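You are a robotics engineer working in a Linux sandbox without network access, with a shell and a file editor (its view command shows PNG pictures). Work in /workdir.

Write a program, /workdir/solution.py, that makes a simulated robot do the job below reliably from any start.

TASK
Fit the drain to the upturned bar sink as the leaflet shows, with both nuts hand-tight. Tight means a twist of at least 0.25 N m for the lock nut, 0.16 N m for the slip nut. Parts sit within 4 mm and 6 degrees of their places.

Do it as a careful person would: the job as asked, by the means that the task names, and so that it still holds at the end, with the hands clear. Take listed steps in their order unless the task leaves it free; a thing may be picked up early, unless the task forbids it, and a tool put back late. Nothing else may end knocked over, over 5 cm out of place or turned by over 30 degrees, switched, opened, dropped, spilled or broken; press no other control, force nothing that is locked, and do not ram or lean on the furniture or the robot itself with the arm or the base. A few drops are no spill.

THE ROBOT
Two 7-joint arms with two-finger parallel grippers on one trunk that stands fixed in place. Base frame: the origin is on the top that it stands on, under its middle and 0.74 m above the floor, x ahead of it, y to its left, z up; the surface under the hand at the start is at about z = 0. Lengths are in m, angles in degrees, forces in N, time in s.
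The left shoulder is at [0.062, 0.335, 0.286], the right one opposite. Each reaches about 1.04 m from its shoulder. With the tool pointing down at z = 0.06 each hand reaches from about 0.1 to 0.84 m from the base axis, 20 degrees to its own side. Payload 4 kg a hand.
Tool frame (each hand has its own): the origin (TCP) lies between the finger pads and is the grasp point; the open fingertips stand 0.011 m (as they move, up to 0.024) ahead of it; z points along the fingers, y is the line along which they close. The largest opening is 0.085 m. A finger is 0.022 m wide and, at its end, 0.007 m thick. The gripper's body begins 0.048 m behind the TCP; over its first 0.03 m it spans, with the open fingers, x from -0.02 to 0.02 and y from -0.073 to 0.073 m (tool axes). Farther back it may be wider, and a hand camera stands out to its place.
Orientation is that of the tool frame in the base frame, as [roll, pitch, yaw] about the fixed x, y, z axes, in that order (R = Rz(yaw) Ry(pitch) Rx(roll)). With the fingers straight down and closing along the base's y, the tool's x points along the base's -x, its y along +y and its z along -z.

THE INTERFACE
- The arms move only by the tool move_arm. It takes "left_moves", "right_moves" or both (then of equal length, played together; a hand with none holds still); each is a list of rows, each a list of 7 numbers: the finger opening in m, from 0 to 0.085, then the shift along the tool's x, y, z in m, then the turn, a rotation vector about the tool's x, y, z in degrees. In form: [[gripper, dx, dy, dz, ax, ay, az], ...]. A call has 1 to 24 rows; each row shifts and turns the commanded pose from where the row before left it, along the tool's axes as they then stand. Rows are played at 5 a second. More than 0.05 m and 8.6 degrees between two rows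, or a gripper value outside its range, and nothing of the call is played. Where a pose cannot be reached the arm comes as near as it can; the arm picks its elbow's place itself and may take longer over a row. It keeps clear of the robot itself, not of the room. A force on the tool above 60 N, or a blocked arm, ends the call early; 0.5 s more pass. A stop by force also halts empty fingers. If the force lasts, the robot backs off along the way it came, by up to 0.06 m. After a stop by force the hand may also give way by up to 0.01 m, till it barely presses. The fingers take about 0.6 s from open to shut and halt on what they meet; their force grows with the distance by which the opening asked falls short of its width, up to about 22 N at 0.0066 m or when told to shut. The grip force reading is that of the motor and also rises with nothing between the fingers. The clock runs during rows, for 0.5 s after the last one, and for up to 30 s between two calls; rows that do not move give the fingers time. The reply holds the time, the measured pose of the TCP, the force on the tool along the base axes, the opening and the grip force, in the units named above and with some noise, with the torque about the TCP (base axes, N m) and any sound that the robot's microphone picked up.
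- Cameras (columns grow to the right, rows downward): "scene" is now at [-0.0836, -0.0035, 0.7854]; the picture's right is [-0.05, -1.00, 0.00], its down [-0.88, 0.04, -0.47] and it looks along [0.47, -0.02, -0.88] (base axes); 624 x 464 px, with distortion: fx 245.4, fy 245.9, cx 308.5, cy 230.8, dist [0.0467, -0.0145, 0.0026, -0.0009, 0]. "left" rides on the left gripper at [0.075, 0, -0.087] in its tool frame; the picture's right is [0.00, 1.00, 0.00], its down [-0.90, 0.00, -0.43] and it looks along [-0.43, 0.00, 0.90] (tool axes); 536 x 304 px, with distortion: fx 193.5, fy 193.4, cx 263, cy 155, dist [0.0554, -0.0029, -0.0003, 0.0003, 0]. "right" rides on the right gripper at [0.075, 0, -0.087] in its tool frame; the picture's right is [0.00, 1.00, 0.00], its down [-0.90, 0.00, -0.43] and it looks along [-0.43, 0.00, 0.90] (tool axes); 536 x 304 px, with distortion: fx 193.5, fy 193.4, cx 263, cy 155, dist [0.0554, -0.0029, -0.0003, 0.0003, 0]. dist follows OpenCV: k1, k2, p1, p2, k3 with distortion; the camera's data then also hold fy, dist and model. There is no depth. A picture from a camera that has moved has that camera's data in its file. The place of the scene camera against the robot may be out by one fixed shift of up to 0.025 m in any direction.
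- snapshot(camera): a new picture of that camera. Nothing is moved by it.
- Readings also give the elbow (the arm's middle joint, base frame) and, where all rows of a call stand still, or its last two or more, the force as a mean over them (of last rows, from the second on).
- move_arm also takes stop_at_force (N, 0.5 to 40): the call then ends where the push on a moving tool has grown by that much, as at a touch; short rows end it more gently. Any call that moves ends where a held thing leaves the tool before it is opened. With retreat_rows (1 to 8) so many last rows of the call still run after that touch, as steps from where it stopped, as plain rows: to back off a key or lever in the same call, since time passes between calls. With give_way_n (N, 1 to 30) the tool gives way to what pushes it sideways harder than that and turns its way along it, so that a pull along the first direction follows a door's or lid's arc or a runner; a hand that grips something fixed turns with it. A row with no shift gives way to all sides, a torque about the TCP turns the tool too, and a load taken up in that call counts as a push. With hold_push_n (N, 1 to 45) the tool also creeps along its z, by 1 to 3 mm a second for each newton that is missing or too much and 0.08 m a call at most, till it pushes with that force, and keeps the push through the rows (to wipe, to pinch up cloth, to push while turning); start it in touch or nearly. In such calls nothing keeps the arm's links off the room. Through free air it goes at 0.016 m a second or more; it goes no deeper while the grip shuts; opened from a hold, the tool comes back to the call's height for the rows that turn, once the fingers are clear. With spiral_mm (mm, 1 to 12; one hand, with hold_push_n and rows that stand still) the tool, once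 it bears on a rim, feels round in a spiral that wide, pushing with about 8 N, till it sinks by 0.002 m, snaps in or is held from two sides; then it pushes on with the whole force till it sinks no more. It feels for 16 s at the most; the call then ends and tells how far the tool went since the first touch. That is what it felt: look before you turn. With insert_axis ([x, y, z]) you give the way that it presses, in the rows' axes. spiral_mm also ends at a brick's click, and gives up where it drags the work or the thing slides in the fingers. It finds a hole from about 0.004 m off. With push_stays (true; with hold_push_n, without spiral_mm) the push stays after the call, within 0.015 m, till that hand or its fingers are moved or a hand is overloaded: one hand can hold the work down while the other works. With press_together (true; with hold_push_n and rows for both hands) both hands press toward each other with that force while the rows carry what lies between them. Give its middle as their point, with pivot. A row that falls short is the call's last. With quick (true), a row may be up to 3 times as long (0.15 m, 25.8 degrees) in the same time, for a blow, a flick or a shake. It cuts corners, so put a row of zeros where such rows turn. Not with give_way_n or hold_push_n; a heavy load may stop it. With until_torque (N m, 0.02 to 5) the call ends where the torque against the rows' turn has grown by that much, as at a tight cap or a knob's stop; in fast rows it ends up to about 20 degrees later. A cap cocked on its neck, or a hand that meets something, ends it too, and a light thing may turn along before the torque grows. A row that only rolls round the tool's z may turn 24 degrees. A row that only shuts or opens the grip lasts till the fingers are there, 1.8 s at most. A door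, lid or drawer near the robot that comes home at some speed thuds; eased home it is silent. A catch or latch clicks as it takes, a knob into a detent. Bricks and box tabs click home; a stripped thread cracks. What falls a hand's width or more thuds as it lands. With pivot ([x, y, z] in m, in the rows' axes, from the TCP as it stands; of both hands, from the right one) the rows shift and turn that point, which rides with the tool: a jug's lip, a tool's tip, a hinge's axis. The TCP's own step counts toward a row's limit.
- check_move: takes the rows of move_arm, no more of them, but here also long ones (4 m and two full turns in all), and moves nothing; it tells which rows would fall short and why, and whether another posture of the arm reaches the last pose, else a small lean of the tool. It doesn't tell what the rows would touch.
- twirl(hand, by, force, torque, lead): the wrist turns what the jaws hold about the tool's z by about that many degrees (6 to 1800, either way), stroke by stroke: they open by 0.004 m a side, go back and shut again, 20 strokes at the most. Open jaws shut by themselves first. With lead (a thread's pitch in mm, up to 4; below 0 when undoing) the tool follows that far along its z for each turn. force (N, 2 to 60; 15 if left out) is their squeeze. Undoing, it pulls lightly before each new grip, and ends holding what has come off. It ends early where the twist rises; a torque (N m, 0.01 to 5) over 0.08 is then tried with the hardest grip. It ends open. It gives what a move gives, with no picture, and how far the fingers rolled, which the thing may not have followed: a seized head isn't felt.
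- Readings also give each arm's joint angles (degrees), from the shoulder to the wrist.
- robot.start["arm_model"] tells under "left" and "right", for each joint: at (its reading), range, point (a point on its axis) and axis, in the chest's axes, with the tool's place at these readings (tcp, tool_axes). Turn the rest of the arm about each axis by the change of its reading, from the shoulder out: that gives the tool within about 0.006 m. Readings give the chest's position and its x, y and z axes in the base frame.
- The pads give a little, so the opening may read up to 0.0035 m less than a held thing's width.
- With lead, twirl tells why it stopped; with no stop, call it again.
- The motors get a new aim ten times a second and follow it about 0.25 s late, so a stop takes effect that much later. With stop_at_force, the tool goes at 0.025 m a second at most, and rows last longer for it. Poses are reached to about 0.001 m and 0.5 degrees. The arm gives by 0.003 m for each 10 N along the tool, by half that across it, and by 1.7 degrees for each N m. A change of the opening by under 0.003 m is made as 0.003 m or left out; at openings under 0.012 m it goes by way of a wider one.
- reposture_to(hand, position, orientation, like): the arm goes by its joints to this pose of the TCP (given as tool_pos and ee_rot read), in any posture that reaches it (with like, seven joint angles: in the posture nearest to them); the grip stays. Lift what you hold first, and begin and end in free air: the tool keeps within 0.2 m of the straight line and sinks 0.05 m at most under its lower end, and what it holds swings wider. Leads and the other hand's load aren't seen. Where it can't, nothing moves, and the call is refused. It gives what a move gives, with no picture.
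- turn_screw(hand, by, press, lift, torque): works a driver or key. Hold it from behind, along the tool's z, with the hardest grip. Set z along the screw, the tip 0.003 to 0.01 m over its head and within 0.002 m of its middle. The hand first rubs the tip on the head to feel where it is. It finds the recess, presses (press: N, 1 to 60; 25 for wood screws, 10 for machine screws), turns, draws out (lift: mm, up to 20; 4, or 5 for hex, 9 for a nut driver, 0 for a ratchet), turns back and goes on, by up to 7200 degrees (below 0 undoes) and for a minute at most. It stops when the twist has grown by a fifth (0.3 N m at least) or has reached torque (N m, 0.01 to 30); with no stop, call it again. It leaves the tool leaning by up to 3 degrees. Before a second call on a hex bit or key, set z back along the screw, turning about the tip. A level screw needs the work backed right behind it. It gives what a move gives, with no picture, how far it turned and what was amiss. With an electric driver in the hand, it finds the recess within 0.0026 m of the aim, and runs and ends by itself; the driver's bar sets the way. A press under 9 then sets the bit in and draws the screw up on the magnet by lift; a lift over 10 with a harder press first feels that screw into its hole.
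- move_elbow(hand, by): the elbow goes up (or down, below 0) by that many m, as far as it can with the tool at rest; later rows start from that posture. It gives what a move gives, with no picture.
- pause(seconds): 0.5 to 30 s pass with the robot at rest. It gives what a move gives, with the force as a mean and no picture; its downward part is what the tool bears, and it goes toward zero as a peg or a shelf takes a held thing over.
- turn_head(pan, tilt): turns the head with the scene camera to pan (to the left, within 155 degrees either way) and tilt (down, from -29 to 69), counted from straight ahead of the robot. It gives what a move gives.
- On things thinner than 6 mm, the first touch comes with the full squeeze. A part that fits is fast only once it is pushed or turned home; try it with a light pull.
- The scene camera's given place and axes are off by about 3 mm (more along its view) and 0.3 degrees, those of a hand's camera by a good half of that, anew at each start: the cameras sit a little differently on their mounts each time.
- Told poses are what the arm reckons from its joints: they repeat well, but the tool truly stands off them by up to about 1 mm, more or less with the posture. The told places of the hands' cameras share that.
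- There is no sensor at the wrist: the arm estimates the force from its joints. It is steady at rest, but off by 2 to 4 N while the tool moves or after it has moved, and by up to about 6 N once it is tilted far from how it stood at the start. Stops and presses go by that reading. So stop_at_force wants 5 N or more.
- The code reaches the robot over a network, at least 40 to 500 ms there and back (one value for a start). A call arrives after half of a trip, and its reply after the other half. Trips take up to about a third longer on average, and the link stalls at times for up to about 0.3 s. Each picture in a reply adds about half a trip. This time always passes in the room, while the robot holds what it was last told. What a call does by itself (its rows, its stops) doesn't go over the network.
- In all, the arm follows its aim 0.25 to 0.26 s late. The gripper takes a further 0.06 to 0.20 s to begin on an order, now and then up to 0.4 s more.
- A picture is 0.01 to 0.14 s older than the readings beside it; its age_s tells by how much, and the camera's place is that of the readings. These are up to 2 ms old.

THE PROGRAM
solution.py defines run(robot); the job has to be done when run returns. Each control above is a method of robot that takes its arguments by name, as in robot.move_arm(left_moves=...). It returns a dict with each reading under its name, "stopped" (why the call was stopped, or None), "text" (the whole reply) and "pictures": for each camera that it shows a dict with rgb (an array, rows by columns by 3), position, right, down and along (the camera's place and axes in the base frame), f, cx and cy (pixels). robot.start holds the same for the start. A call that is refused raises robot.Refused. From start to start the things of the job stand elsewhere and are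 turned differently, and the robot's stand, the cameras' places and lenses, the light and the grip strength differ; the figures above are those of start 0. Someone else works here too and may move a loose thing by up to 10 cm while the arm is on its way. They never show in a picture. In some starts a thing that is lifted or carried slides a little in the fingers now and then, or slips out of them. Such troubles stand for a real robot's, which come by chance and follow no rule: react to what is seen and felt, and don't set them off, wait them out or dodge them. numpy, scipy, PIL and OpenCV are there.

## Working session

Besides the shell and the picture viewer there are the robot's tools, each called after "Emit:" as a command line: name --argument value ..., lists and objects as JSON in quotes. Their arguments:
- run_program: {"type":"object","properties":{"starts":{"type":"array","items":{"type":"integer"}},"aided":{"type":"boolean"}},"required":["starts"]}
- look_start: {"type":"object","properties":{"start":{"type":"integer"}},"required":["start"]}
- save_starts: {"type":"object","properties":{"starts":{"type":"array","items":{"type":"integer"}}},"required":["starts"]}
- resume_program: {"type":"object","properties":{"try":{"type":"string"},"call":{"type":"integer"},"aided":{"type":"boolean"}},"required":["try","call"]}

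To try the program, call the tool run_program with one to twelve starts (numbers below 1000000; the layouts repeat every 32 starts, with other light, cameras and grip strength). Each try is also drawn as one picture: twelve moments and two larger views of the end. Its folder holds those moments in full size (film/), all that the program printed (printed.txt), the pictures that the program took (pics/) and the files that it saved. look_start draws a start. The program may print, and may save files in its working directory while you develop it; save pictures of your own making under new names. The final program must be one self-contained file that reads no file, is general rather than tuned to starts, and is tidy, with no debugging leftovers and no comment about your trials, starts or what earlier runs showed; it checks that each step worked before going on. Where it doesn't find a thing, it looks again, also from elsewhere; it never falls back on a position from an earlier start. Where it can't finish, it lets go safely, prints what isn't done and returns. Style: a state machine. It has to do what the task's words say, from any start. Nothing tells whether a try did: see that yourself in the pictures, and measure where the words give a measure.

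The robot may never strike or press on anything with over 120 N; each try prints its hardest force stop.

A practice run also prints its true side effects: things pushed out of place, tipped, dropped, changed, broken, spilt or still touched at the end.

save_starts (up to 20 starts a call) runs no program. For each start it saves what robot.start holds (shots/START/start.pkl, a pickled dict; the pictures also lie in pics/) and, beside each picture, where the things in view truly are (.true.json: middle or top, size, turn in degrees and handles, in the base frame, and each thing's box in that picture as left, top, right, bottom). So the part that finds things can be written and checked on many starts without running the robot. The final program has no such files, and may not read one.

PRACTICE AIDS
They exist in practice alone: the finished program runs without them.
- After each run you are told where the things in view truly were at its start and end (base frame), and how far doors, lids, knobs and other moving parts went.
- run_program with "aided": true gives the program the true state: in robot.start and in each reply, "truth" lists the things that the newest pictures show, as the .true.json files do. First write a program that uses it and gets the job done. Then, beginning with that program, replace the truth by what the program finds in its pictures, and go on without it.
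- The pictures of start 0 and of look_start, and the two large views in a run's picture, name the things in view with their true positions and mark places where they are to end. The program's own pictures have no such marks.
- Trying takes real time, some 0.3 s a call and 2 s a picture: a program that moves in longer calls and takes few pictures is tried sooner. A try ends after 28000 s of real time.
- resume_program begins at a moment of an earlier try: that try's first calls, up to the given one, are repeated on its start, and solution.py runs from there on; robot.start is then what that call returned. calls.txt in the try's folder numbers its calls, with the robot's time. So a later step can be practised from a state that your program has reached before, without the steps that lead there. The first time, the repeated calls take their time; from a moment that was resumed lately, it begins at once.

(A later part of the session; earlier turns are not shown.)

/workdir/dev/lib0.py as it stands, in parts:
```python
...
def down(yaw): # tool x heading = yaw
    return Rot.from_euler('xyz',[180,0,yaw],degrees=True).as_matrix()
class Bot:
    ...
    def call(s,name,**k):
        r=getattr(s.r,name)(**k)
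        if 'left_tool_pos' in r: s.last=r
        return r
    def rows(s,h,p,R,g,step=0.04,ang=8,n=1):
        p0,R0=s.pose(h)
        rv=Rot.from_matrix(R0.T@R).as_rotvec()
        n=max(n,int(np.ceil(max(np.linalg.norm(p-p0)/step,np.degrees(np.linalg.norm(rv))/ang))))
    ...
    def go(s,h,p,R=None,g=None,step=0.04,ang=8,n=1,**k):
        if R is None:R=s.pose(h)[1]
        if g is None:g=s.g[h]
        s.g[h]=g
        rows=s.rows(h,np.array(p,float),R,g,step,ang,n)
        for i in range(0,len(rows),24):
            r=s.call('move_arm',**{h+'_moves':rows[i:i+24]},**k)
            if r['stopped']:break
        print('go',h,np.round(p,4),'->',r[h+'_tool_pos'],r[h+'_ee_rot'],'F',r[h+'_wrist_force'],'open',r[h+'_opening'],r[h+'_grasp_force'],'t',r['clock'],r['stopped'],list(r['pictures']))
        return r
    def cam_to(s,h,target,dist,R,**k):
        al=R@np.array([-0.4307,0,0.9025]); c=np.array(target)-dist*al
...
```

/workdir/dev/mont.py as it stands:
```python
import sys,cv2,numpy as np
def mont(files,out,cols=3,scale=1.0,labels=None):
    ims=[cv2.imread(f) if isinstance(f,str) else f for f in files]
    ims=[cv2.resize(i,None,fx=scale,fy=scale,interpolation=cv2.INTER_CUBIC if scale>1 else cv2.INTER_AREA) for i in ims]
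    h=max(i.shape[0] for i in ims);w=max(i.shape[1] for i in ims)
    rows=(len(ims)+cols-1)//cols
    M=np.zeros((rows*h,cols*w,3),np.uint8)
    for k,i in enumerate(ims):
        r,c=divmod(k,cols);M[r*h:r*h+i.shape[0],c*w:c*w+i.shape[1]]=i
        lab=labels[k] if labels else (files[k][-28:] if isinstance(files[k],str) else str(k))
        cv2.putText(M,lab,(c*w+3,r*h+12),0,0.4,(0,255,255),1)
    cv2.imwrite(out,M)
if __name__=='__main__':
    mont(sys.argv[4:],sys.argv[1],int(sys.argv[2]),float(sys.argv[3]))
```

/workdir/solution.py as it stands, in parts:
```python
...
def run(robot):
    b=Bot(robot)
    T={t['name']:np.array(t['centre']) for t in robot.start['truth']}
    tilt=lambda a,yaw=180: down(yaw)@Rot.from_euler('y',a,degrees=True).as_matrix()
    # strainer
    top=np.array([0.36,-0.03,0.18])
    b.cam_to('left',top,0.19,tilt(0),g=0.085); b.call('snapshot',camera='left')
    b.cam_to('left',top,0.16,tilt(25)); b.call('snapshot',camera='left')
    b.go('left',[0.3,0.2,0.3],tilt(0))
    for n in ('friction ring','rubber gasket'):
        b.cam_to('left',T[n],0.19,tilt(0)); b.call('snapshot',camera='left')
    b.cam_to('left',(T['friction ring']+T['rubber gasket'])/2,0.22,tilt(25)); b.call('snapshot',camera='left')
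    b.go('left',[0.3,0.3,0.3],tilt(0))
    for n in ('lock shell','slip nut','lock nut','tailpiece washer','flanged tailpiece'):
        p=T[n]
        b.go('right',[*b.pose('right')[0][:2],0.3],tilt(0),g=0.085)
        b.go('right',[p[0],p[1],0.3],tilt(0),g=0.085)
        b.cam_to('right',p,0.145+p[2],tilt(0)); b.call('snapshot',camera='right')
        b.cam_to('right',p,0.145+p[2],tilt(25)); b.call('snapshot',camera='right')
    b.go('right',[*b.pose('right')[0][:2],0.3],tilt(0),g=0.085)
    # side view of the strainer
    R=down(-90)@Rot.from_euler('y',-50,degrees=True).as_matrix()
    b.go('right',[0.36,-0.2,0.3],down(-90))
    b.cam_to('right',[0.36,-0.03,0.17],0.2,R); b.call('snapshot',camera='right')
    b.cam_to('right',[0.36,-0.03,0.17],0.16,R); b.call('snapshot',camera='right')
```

View /workdir/dev/m.png

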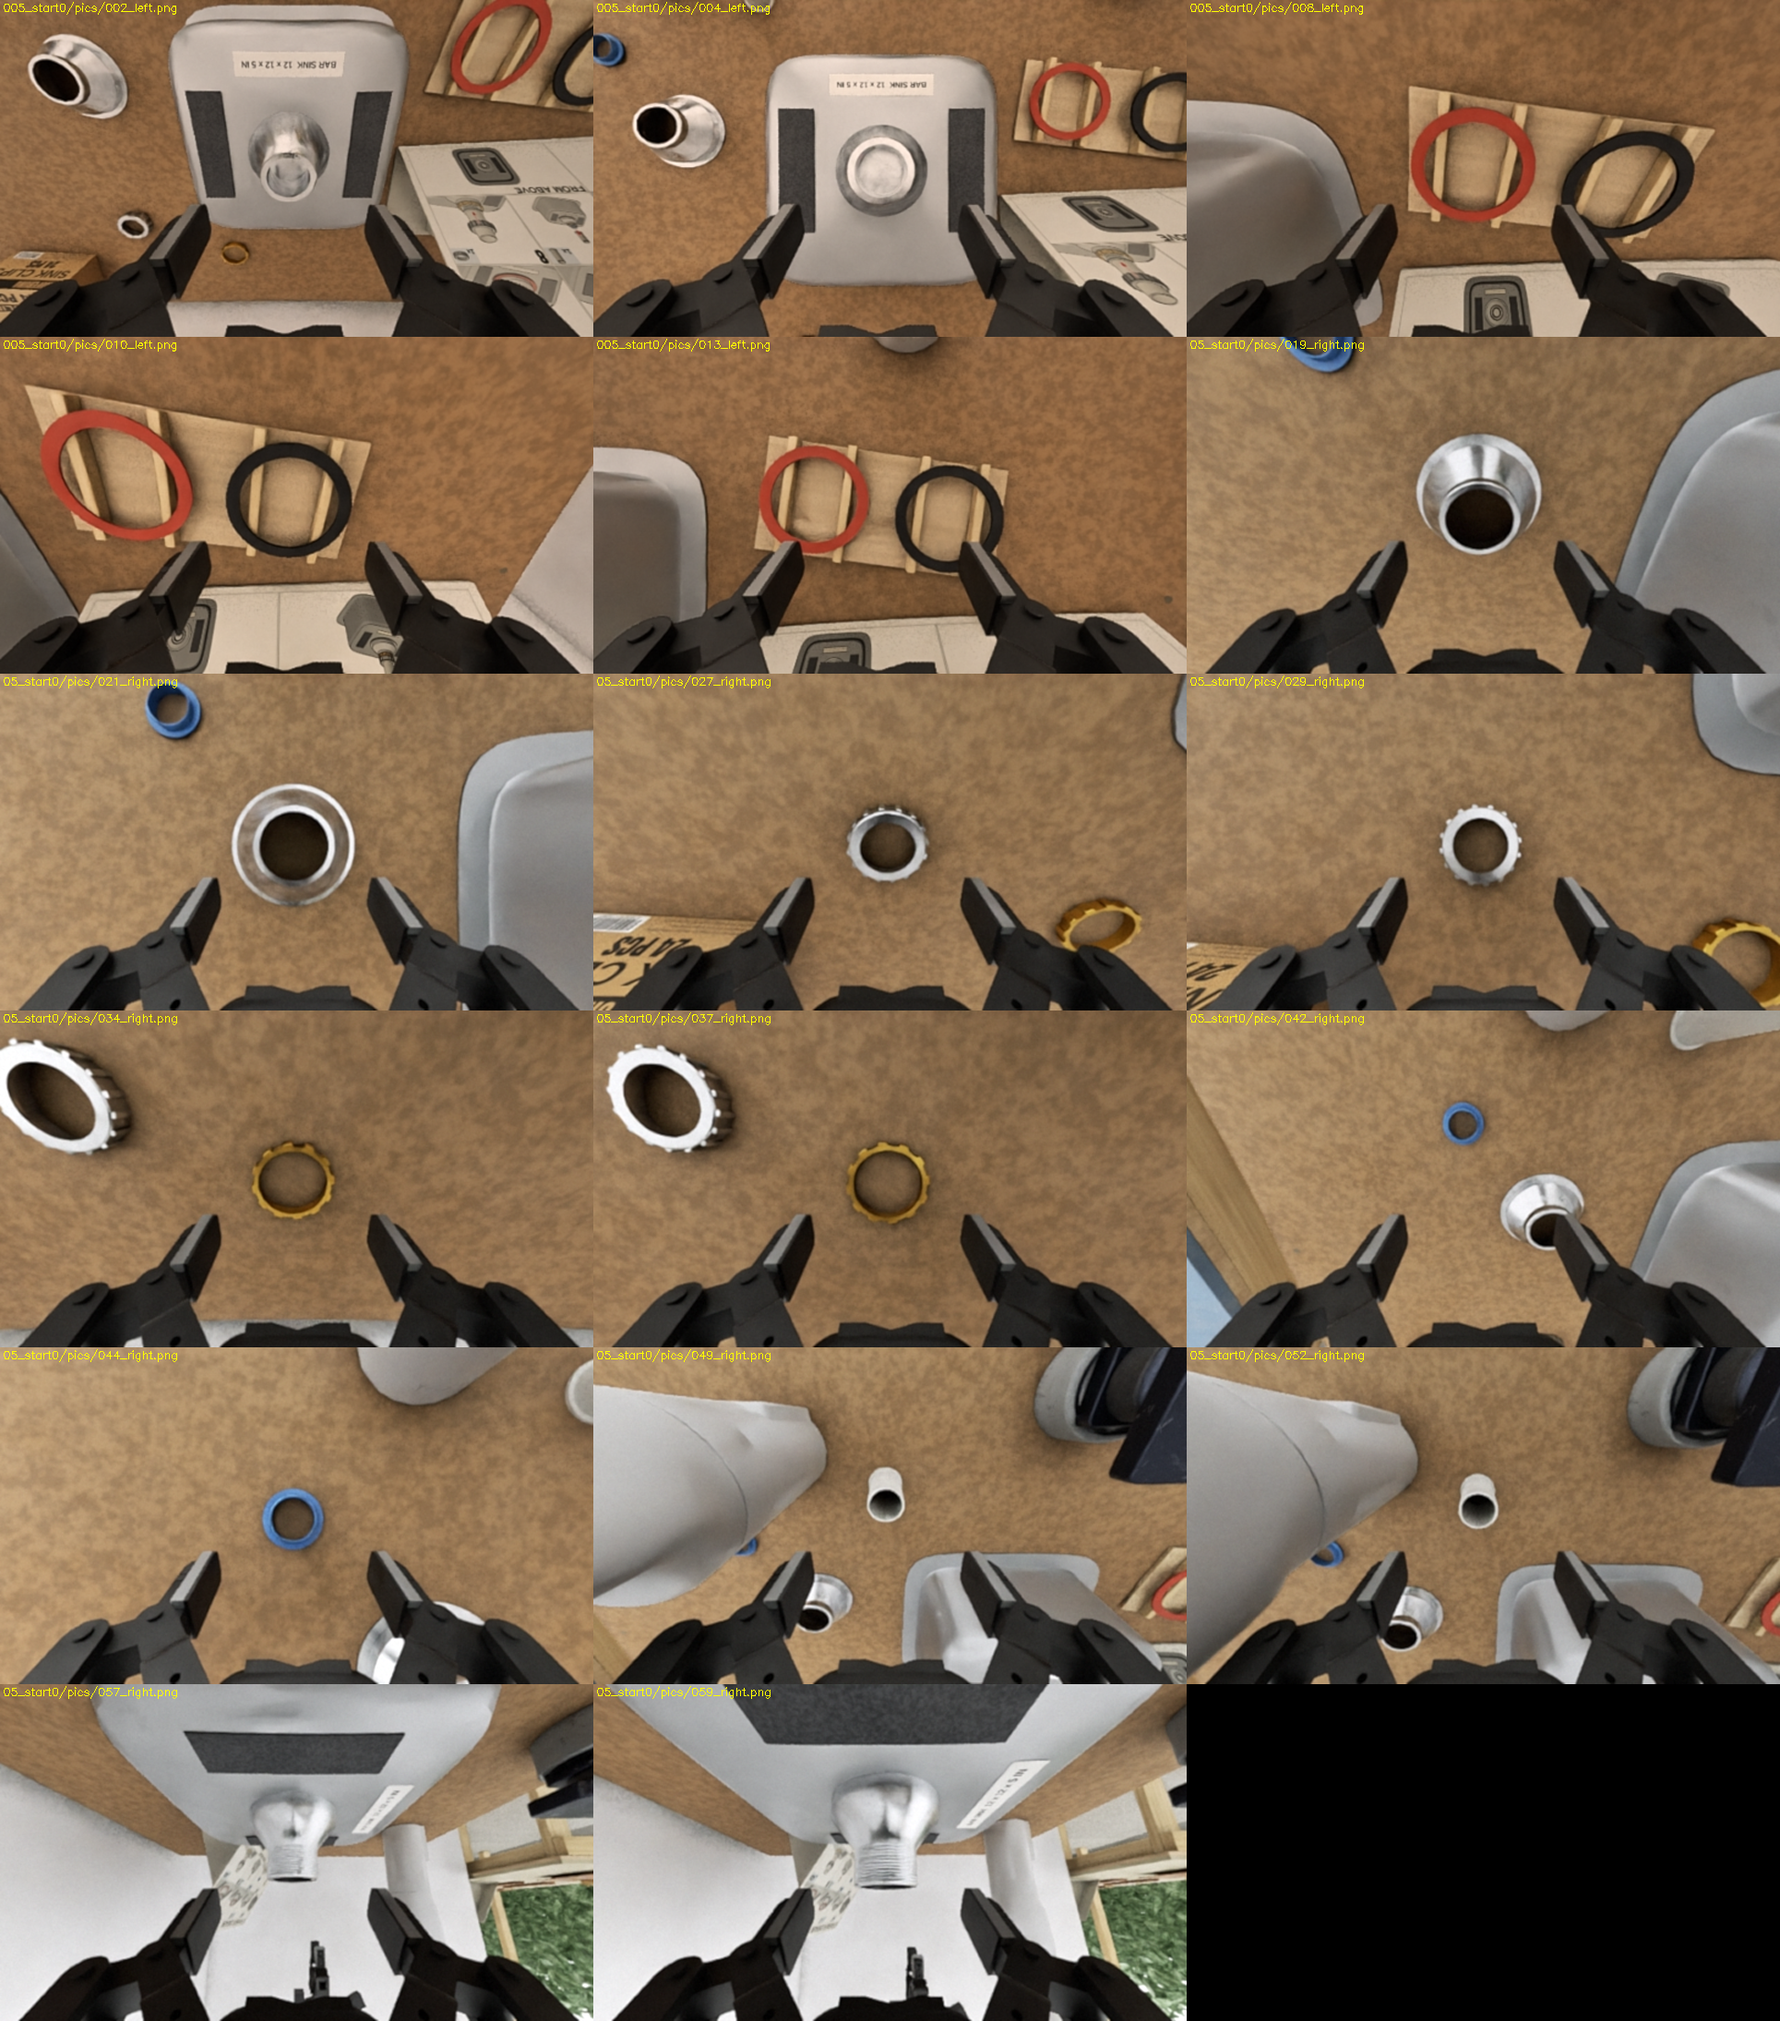

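```bash
cd /workdir; cat > dev/vis.py <<'E'
import json,cv2,numpy as np
def load(f):
    p=json.load(open(f.replace('.png','.json')))
    for k in('position','right','down','along','dist'):p[k]=np.array(p[k],float)
    p['rgb']=cv2.imread(f)[:,:,::-1].copy()
    return p
def project(p,X):
    d=np.asarray(X,float)-p['position']
    z=d@p['along'];x=d@p['right']/z;y=d@p['down']/z
    k1,k2,p1,p2,k3=p['dist'];r2=x*x+y*y;s=1+k1*r2+k2*r2**2+k3*r2**3
    u=x*s+2*p1*x*y+p2*(r2+2*x*x);v=y*s+p1*(r2+2*y*y)+2*p2*x*y
    return np.stack([p['f']*u+p['cx'],p['fy']*v+p['cy']],-1)
def plane(p,c,a,b,half,res,grid=0.01):
    n=int(2*half/res);t=(np.arange(n)-n/2)*res
    X=np.array(c)+t[None,:,None]*np.array(a)+t[:,None,None]*np.array(b)
    uv=project(p,X).astype(np.float32)
    im=cv2.remap(p['rgb'],uv[...,0],uv[...,1],cv2.INTER_CUBIC)[:,:,::-1].copy()
    if grid:
        for k in range(-20,21):
            q=int(n/2+k*grid/res)
            if 0<=q<n:
                for r in range(-20,21):
                    w=int(n/2+r*grid/res)
                    if 0<=w<n: cv2.circle(im,(q,w),2 if (k==0 or r==0) else 1,(0,0,255) if (k==0 or r==0) else (0,200,0),-1)
    return im
def top(p,c,half,res,grid=0.01): return plane(p,c,[0,-1,0],[-1,0,0],half,res,grid)
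E
python3 - <<'E'
import sys; sys.path.insert(0,'dev')
from vis import *; from mont import mont
L=lambda n,c:load(f'runs/005_start0/pics/{n:03d}_{c}.png')
ims=[plane(L(59,'right'),[0.36,-0.03,0.16],[1,0,0],[0,0,-1],0.06,0.0002),
top(L(4,'left'),[0.36,-0.03,0.193],0.06,0.0002),
top(L(4,'left'),[0.36,-0.03,0.14],0.06,0.0002),
top(L(8,'left'),[0.262,0.237,0.02],0.06,0.0002),
top(L(10,'left'),[0.282,0.372,0.021],0.06,0.0002),
top(L(21,'right'),[0.301,-0.322,0.042],0.06,0.0002),
top(L(29,'right'),[0.559,-0.33,0.015],0.04,0.0002/1.5),
top(L(37,'right'),[0.64,-0.148,0.009],0.04,0.0002/1.5),
top(L(44,'right'),[0.188,-0.421,0.012],0.04,0.0002/1.5),
]
mont(ims,'dev/m.png',3,1)
E
```

```text
(no output)
```

View /workdir/dev/m.png

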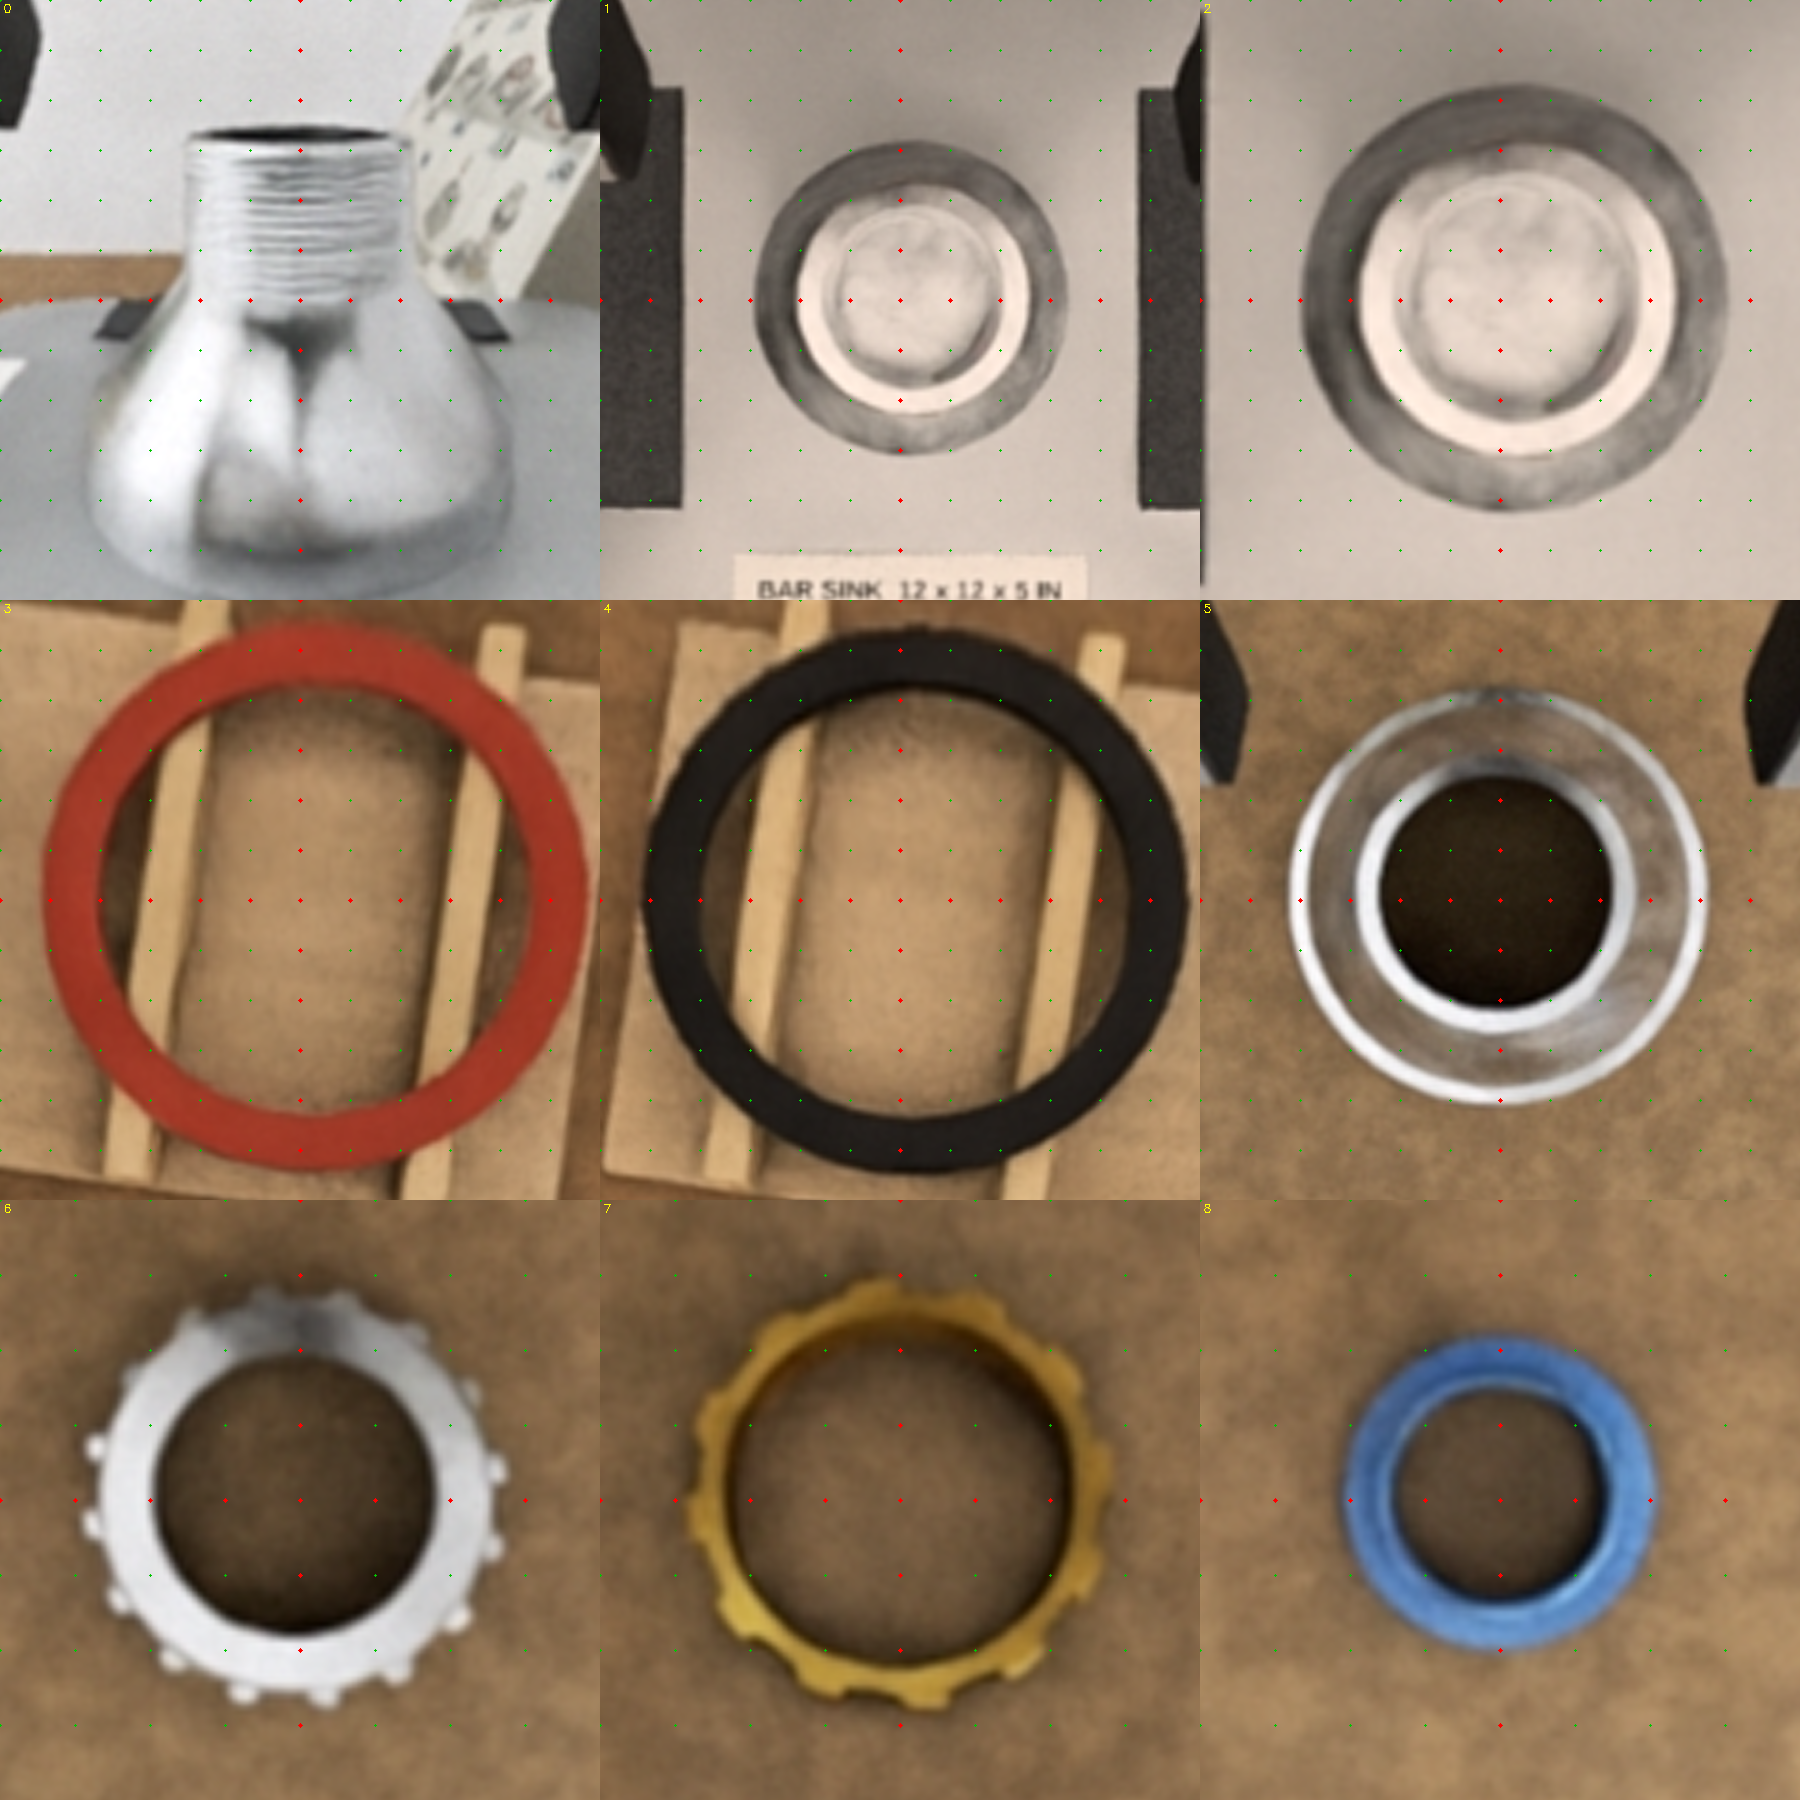

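```bash
cd /workdir; python3 - <<'E'
s=open('dev/lib0.py').read()
s=s.replace("""        if 'left_tool_pos' in r: s.last=r
""","""        if 'left_tool_pos' in r: s.last=r
        ex=[l for l in r['text'].split('\\n') if not l.startswith(('clock','left_','right_','chest','head pan','taken','left joints','right joints'))]
        if ex: print('   >>',name,ex)
""")
s=s.replace("""        print('go',h,np.round(p,4),'->',r[h+'_tool_pos'],r[h+'_ee_rot'],'F',r[h+'_wrist_force'],'open',r[h+'_opening'],r[h+'_grasp_force'],'t',r['clock'],r['stopped'],list(r['pictures']))
        return r
""","""        s.show(h,'go %s'%np.round(p,4))
        return r
    def show(s,h,tag):
        r=s.last
        print(tag,h[0],r[h+'_tool_pos'],r[h+'_ee_rot'],'F',r[h+'_wrist_force'],'M',r[h+'_moment'],'o',r[h+'_opening'],r[h+'_grasp_force'],'t',r['clock'],r['stopped'] or '')
    def grip(s,h,g):
        s.g[h]=g
        r=s.call('move_arm',**{h+'_moves':[[g,0,0,0,0,0,0]]}); s.show(h,'grip %.3f'%g); return r
    def snap(s,c,*names):
        r=s.call('snapshot',camera=c)
        for t in r.get('truth',[]):
            if any(n in t['name'] for n in names): print('   truth',t['name'],t['centre'],t['yaw'],t['tilt'],t['foot_top_z'])
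        return r
""")
s+='''
tilt=lambda a,yaw=180: down(yaw)@Rot.from_euler('y',a,degrees=True).as_matrix()
'''
open('dev/lib0.py','w').write(s)
E
cat dev/lib0.py > solution.py; cat >> solution.py <<'E'
def run(robot):
    b=Bot(robot)
    h='right'
    r=b.call('check_move',right_moves=b.rows(h,np.array([0.1,-0.21,0.1]),down(180),0.085,step=1)); print({k:v for k,v in r.items() if k not in('truth','text')})
    r=b.call('check_move',right_moves=b.rows(h,np.array([0.4,-0.3,0.1]),down(180),0.085,step=1)); print({k:v for k,v in r.items() if k not in('truth','text')})
    r=b.call('check_move',right_moves=b.rows(h,np.array([0.0,-0.1,0.02]),down(180),0.085,step=0.1)); print({k:v for k,v in r.items() if k not in('truth','text')})
    b.go(h,[0.42,-0.42,0.25],down(180))
    for g in (0.085,0.07,0.058,0.044,0.034,0.02,0.01,0.0):
        b.go(h,[0.42,-0.42,0.035],down(180),g=g)
        b.go(h,[0.42,-0.42,0.0],down(180),step=0.002,stop_at_force=6)
        b.call('pause',seconds=0.5); b.show(h,'pause')
    b.go(h,[0.42,-0.42,0.3],down(180))
    # side view of the right gripper from the left camera
    b.go('left',[0.3,0.15,0.35],down(180))
    b.go('left',[0.4,0.0,0.33],tilt(-65,90))
    b.go(h,[0.4,-0.2,0.28],down(90),g=0.058)
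    b.snap('left')
    b.grip(h,0.012);b.snap('left')
    b.grip(h,0.085);b.snap('left')
    b.go(h,[0.4,-0.2,0.28],down(180),g=0.058);b.snap('left')
E
```

```text
(no output)
```

Emit:
run_program --starts '[0]' --aided true

```text
start 0: the program ran to its end; ended at 66 s after 39 calls; force stops 0; side effects: none; picture: runs/006_start0/film.png
truly, at the start (base frame, m): rubber gasket middle [0.282, 0.372, 0.02], turned -98.0 degrees; friction ring middle [0.262, 0.237, 0.019], turned -98.0 degrees; lock shell middle [0.301, -0.322, 0.021], turned -14.0 degrees; tailpiece washer middle [0.188, -0.421, 0.006], turned -9.0 degrees; flanged tailpiece middle [0.102, -0.212, 0.038], turned -66.0 degrees; lock nut middle [0.64, -0.148, 0.005], turned 97.0 degrees; slip nut middle [0.559, -0.33, 0.008], turned 98.0 degrees; bar sink middle [0.36, -0.03, 0.097], turned -90.0 degrees; drain leaflet middle [0.484, 0.365, 0.133], turned -87.0 degrees
truly, at the end (base frame, m): rubber gasket middle [0.282, 0.372, 0.02], turned -98.0 degrees; friction ring middle [0.262, 0.237, 0.019], turned -98.0 degrees; lock shell middle [0.301, -0.322, 0.021], turned -14.0 degrees; tailpiece washer middle [0.188, -0.421, 0.006], turned -9.0 degrees; flanged tailpiece middle [0.102, -0.212, 0.038], turned -66.0 degrees; lock nut middle [0.64, -0.148, 0.005], turned 97.0 degrees; slip nut middle [0.559, -0.33, 0.008], turned 98.0 degrees; bar sink middle [0.36, -0.03, 0.097], turned -90.0 degrees; drain leaflet middle [0.484, 0.365, 0.133], turned -87.0 degrees
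ool got
pause r [0.4195, -0.4205, 0.0243] [-180.0, 0.0, -180.0] F [-1.3, 0.6, 2.5] M [-0.03, -0.27, -0.03] o 0.0203 0.1 t 37.3 
go [ 0.42  -0.42   0.035] r [0.4198, -0.4193, 0.0345] [-180.0, 0.0, -180.0] F [-0.6, -0.1, -0.4] M [0.1, -0.12, -0.11] o 0.0105 0.0 t 38.7 
   >> move_arm ["stopped in row 7 (right hand): the force on the tool changed by as much as was asked; the commanded pose now lies on the row's line, as far along as the tool got"]
go [ 0.42 -0.42  0.  ] r [0.4199, -0.4198, 0.0243] [-180.0, 0.0, -180.0] F [-0.4, 0.4, 2.2] M [0.01, -0.04, 0.06] o 0.0105 0.0 t 40.8 stopped in row 7 (right hand): the force on the tool changed by as much as was asked; the commanded pose now lies on the row's line, as far along as the tool got
pause r [0.42, -0.4198, 0.0243] [-180.0, 0.0, -180.0] F [-0.1, 0.4, 1.7] M [0.03, -0.04, 0.05] o 0.0105 0.1 t 42.0 
go [ 0.42  -0.42   0.035] r [0.4199, -0.4198, 0.0348] [-180.0, 0.0, -180.0] F [-0.7, 0.4, -0.7] M [0.01, -0.21, -0.16] o 0.0 17.6 t 43.4 
   >> move_arm ["stopped in row 8 (right hand): the force on the tool changed by as much as was asked; the commanded pose now lies on the row's line, as far along as the tool got"]
go [ 0.42 -0.42  0.  ] r [0.42, -0.4198, 0.0238] [-180.0, 0.0, -180.0] F [-1.5, -0.2, 1.9] M [0.13, -0.28, 0.01] o 0.0 17.5 t 45.7 stopped in row 8 (right hand): the force on the tool changed by as much as was asked; the commanded pose now lies on the row's line, as far along as the tool got
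pause r [0.4201, -0.4198, 0.0238] [-180.0, 0.0, -180.0] F [-1.4, -0.2, 1.5] M [0.14, -0.27, 0.02] o 0.0 17.7 t 46.9 
go [ 0.42 -0.42  0.3 ] r [0.4196, -0.4197, 0.3003] [-180.0, 0.1, -180.0] F [-1.3, -0.3, -0.7] M [0.14, -0.19, -0.21] o 0.0 17.3 t 48.9 
go [0.3  0.15 0.35] l [0.3, 0.1506, 0.35] [-179.8, 0.2, 180.0] F [-0.3, -1.2, 1.0] M [0.28, -0.12, 0.04] o 0.0851 0.1 t 50.8 
go [0.4  0.   0.33] l [0.4011, -0.0006, 0.3293] [-179.4, 64.9, 90.6] F [-0.8, -0.2, 1.7] M [0.55, -0.08, 0.35] o 0.0851 0.0 t 55.4 
go [ 0.4  -0.2   0.28] r [0.4001, -0.2001, 0.2798] [-179.8, 0.2, 89.6] F [-2.2, -2.1, 0.5] M [0.5, -0.54, -0.01] o 0.0581 0.0 t 58.5 
grip 0.012 r [0.4003, -0.2007, 0.2798] [-179.9, 0.1, 89.8] F [-2.1, -1.9, 0.3] M [0.45, -0.51, -0.03] o 0.0115 0.1 t 60.1 
grip 0.085 r [0.4003, -0.2006, 0.2797] [-179.9, 0.1, 89.8] F [-2.1, -2.0, 0.4] M [0.46, -0.51, -0.03] o 0.0851 0.1 t 61.9 
go [ 0.4  -0.2   0.28] r [0.4002, -0.1997, 0.2803] [179.8, 0.2, -179.8] F [-0.9, 0.8, -0.4] M [0.03, -0.25, -0.11] o 0.0581 0.1 t 65.2
```

```bash
cd /workdir; D=$(ls -d runs/* | tail -1); cut -c1-700 $D/printed.txt | head -30; F=$(ls $D/pics/*.png | grep -v 000_); python3 dev/mont.py dev/m.png 2 1.5 $F
```

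```text
   >> check_move ['right hand would fall short: row 1 (row 1: joint 4 at its end (1 is at the shoulder); short by 0.084 m and 0.0 degrees; no clear posture reaches the last pose from here; it does with the tool turned by [-15.0, 0.0, 0.0] degrees about the base axes)']
{'stopped': None, 'right hand would fall short': 'row 1 (row 1: joint 4 at its end (1 is at the shoulder); short by 0.084 m and 0.0 degrees; no clear posture reaches the last pose from here; it does with the tool turned by [-15.0, 0.0, 0.0] degrees about the base axes)', 'pictures': {}}
   >> check_move ['every row is in reach']
{'stopped': None, 'every row is in reach': '', 'pictures': {}}
   >> check_move ["right hand would fall short: row 6 (row 6: the arm would meet the robot's body; short by 0.034 m and 0.0 degrees; no clear posture reaches the last pose from here)"]
{'stopped': None, 'right hand would fall short': "row 6 (row 6: the arm would meet the robot's body; short by 0.034 m and 0.0 degrees; no clear posture reaches the last pose from here)", 'pictures': {}}
go [ 0.42 -0.42  0.25] r [0.4193, -0.4196, 0.2516] [-180.0, 0.0, -180.0] F [-1.2, -0.3, -0.5] M [0.13, -0.34, -0.11] o 0.0851 0.1 t 3.9 
go [ 0.42  -0.42   0.035] r [0.4208, -0.4209, 0.0345] [-180.0, 0.0, -180.0] F [-2.7, -0.6, 0.9] M [0.19, -0.53, 0.03] o 0.0851 0.0 t 6.5 
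   >> move_arm ["stopped in row 14 (right hand): the force on the tool changed by as much as was asked; the commanded pose now lies on the row's line, as far along as the tool got"]
go [ 0.42 -0.42  0.  ] r [0.4209, -0.42, 0.0108] [-180.0, 0.0, -180.0] F [-1.2, 0.1, 1.9] M [0.07, -0.26, -0.09] o 0.0851 0.0 t 10.1 stopped in row 14 (right hand): the force on the tool changed by as much as was asked; the commanded pose now lies on the row's line, as far along as the tool got
pause r [0.4209, -0.4203, 0.0108] [-180.0, 0.0, -180.0] F [-1.3, -0.2, 1.9] M [0.05, -0.27, -0.08] o 0.0851 0.2 t 11.3 
go [ 0.42  -0.42   0.035] r [0.4196, -0.4191, 0.0345] [-180.0, 0.0, -180.0] F [-2.0, -1.3, -0.6] M [0.24, -0.41, -0.2] o 0.07 0.1 t 12.7 
   >> move_arm ["stopped in row 12 (right hand): the force on the tool changed by as much as was asked; the commanded pose now lies on the row's line, as far along as the tool got"]
go [ 0.42 -0.42  0.  ] r [0.4196, -0.4206, 0.0163] [-180.0, 0.0, -180.0] F [-1.5, -0.3, 1.0] M [0.3, -0.23, -0.05] o 0.0703 0.1 t 15.8 stopped in row 12 (right hand): the force on the tool changed by as much as was asked; the commanded pose now lies on the row's line, as far along as the tool got
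pause r [0.42, -0.4205, 0.0163] [-180.0, 0.0, -180.0] F [-0.9, -0.2, 0.8] M [0.25, -0.23, -0.01] o 0.0703 0.1 t 17.0 
go [ 0.42  -0.42   0.035] r [0.4197, -0.4202, 0.0347] [-180.0, 0.0, -180.0] F [-1.3, 0.1, -0.9] M [0.05, -0.28, -0.16] o 0.0584 0.0 t 18.5 
   >> move_arm ["stopped in row 10 (right hand): the force on the tool changed by as much as was asked; the commanded pose now lies on the row's line, as far along as the tool got"]
go [ 0.42 -0.42  0.  ] r [0.42, -0.4195, 0.0193] [-180.0, 0.0, -180.0] F [-2.3, -0.3, 1.9] M [0.17, -0.48, 0.04] o 0.0584 0.0 t 21.3 stopped in row 10 (right hand): the force on the tool changed by as much as was asked; the commanded pose now lies on the row's line, as far along as the tool got
pause r [0.42, -0.4195, 0.0193] [-180.0, 0.0, -180.0] F [-2.2, -0.2, 1.7] M [0.17, -0.48, 0.05] o 0.0584 0.1 t 22.5 
go [ 0.42  -0.42   0.035] r [0.4196, -0.4204, 0.0352] [-180.0, 0.0, -180.0] F [-1.9, 0.4, -0.3] M [0.01, -0.37, -0.18] o 0.0444 0.1 t 23.9 
   >> move_arm ["stopped in row 9 (right hand): the force on the tool changed by as much as was asked; the commanded pose now lies on the row's line, as far along as the tool got"]
go [ 0.42 -0.42  0.  ] r [0.4196, -0.4208, 0.0221] [-180.0, 0.0, -180.0] F [-2.1, 0.0, 1.7] M [0.08, -0.44, -0.05] o 0.0444 0.1 t 26.4 stopped in row 9 (right hand): the force on the tool changed by as much as was asked; the commanded pose now lies on the row's line, as far along as the tool got
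pause r [0.4196, -0.421, 0.0221] [-180.0, 0.0, -180.0] F [-2.2, -0.1, 1.4] M [0.09, -0.44, -0.06] o 0.0444 0.1 t 27.5 
go [ 0.42  -0.42   0.035] r [0.4201, -0.4195, 0.0347] [-180.0, 0.0, -180.0] F [-1.3, 0.0, -1.4] M [0.1, -0.36, -0.14] o 0.0343 0.1 t 28.9 
   >> move_arm ["stopped in row 8 (right hand): the force on the tool changed by as much as was asked; the commanded pose now lies on the row's line, as far along as the tool got"]
go [ 0.42 -0.42  0.  ] r [0.4206, -0.4191, 0.0231] [-180.0, 0.0, -180.0] F [-1.0, -0.2, 2.0] M [0.09, -0.15, 0.0] o 0.0343 0.2 t 31.2 stopped in row 8 (right hand): the force on the tool changed by as much as was asked; the commanded pose now lies on the row's line, as far along as the tool got
pause r [0.4207, -0.4193, 0.0231] [-180.0, 0.0, -180.0] F [-0.6, -0.2, 1.4] M [0.08, -0.15, 0.0] o 0.0343 0.0 t 32.4 
go [ 0.42  -0.42   0.035] r [0.4192, -0.4197, 0.0346] [-180.0, 0.0, -180.0] F [-1.5, -0.3, -0.8] M [0.07, -0.26, -0.13] o 0.0203 0.0 t 33.8 
   >> move_arm ["stopped in row 8 (right hand): the force on the tool changed by as much as was asked; the commanded pose now lies on the row's line, as far along as the tool got"]
go [ 0.42 -0.42  0.  ] r [0.4194, -0.4204, 0.0243] [-180.0, 0.0, -180.0] F [-1.5, 0.5, 2.9] M [-0.03, -0.28, -0.04] o 0.0203 0.0 t 36.1 stopped in row 8 (right hand): the force on the tool changed by as much as was asked; the commanded pose now lies on the row's line, as far along as the tool got
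```

View /workdir/dev/m.png

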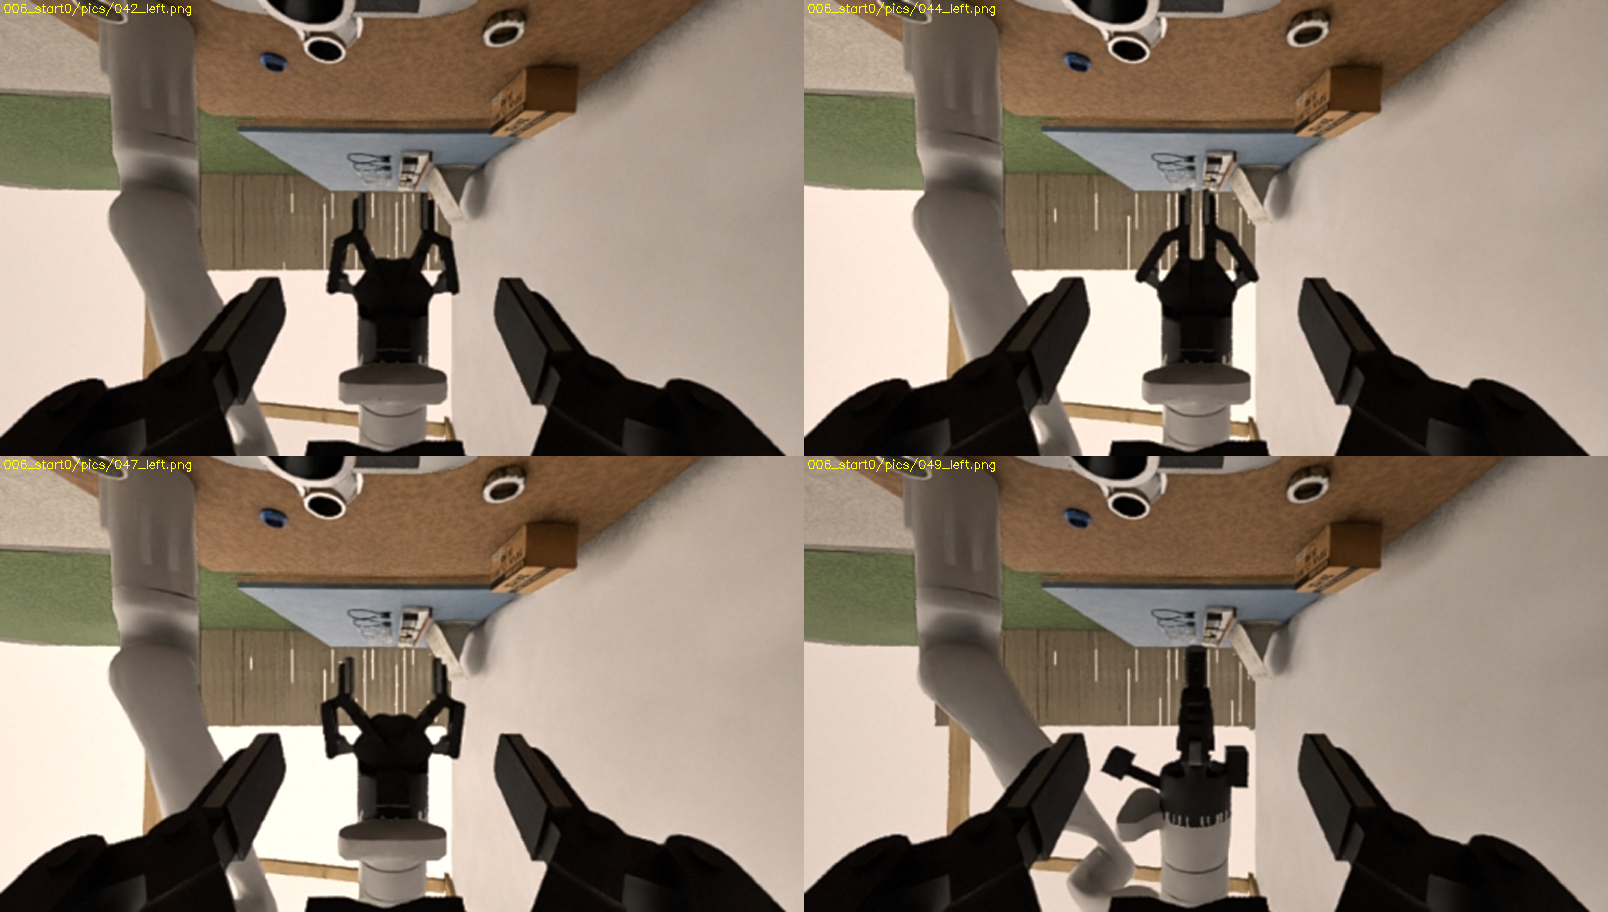

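```bash
cd /workdir; python3 - <<'E'
import sys; sys.path.insert(0,'dev')
from vis import *; from mont import mont
L=lambda n,c:load(f'runs/006_start0/pics/{n:03d}_{c}.png')
ims=[]
for n in (42,44,47,49):
    p=L(n,'left'); p['rgb']=(255*(p['rgb']/255.)**0.55).astype(np.uint8)
    ims.append(plane(p,[0.4,-0.2,0.28+0.07],[1,0,0],[0,0,-1],0.11,0.00028))
mont(ims,'dev/m.png',2,1)
E
```

```text
(no output)
```

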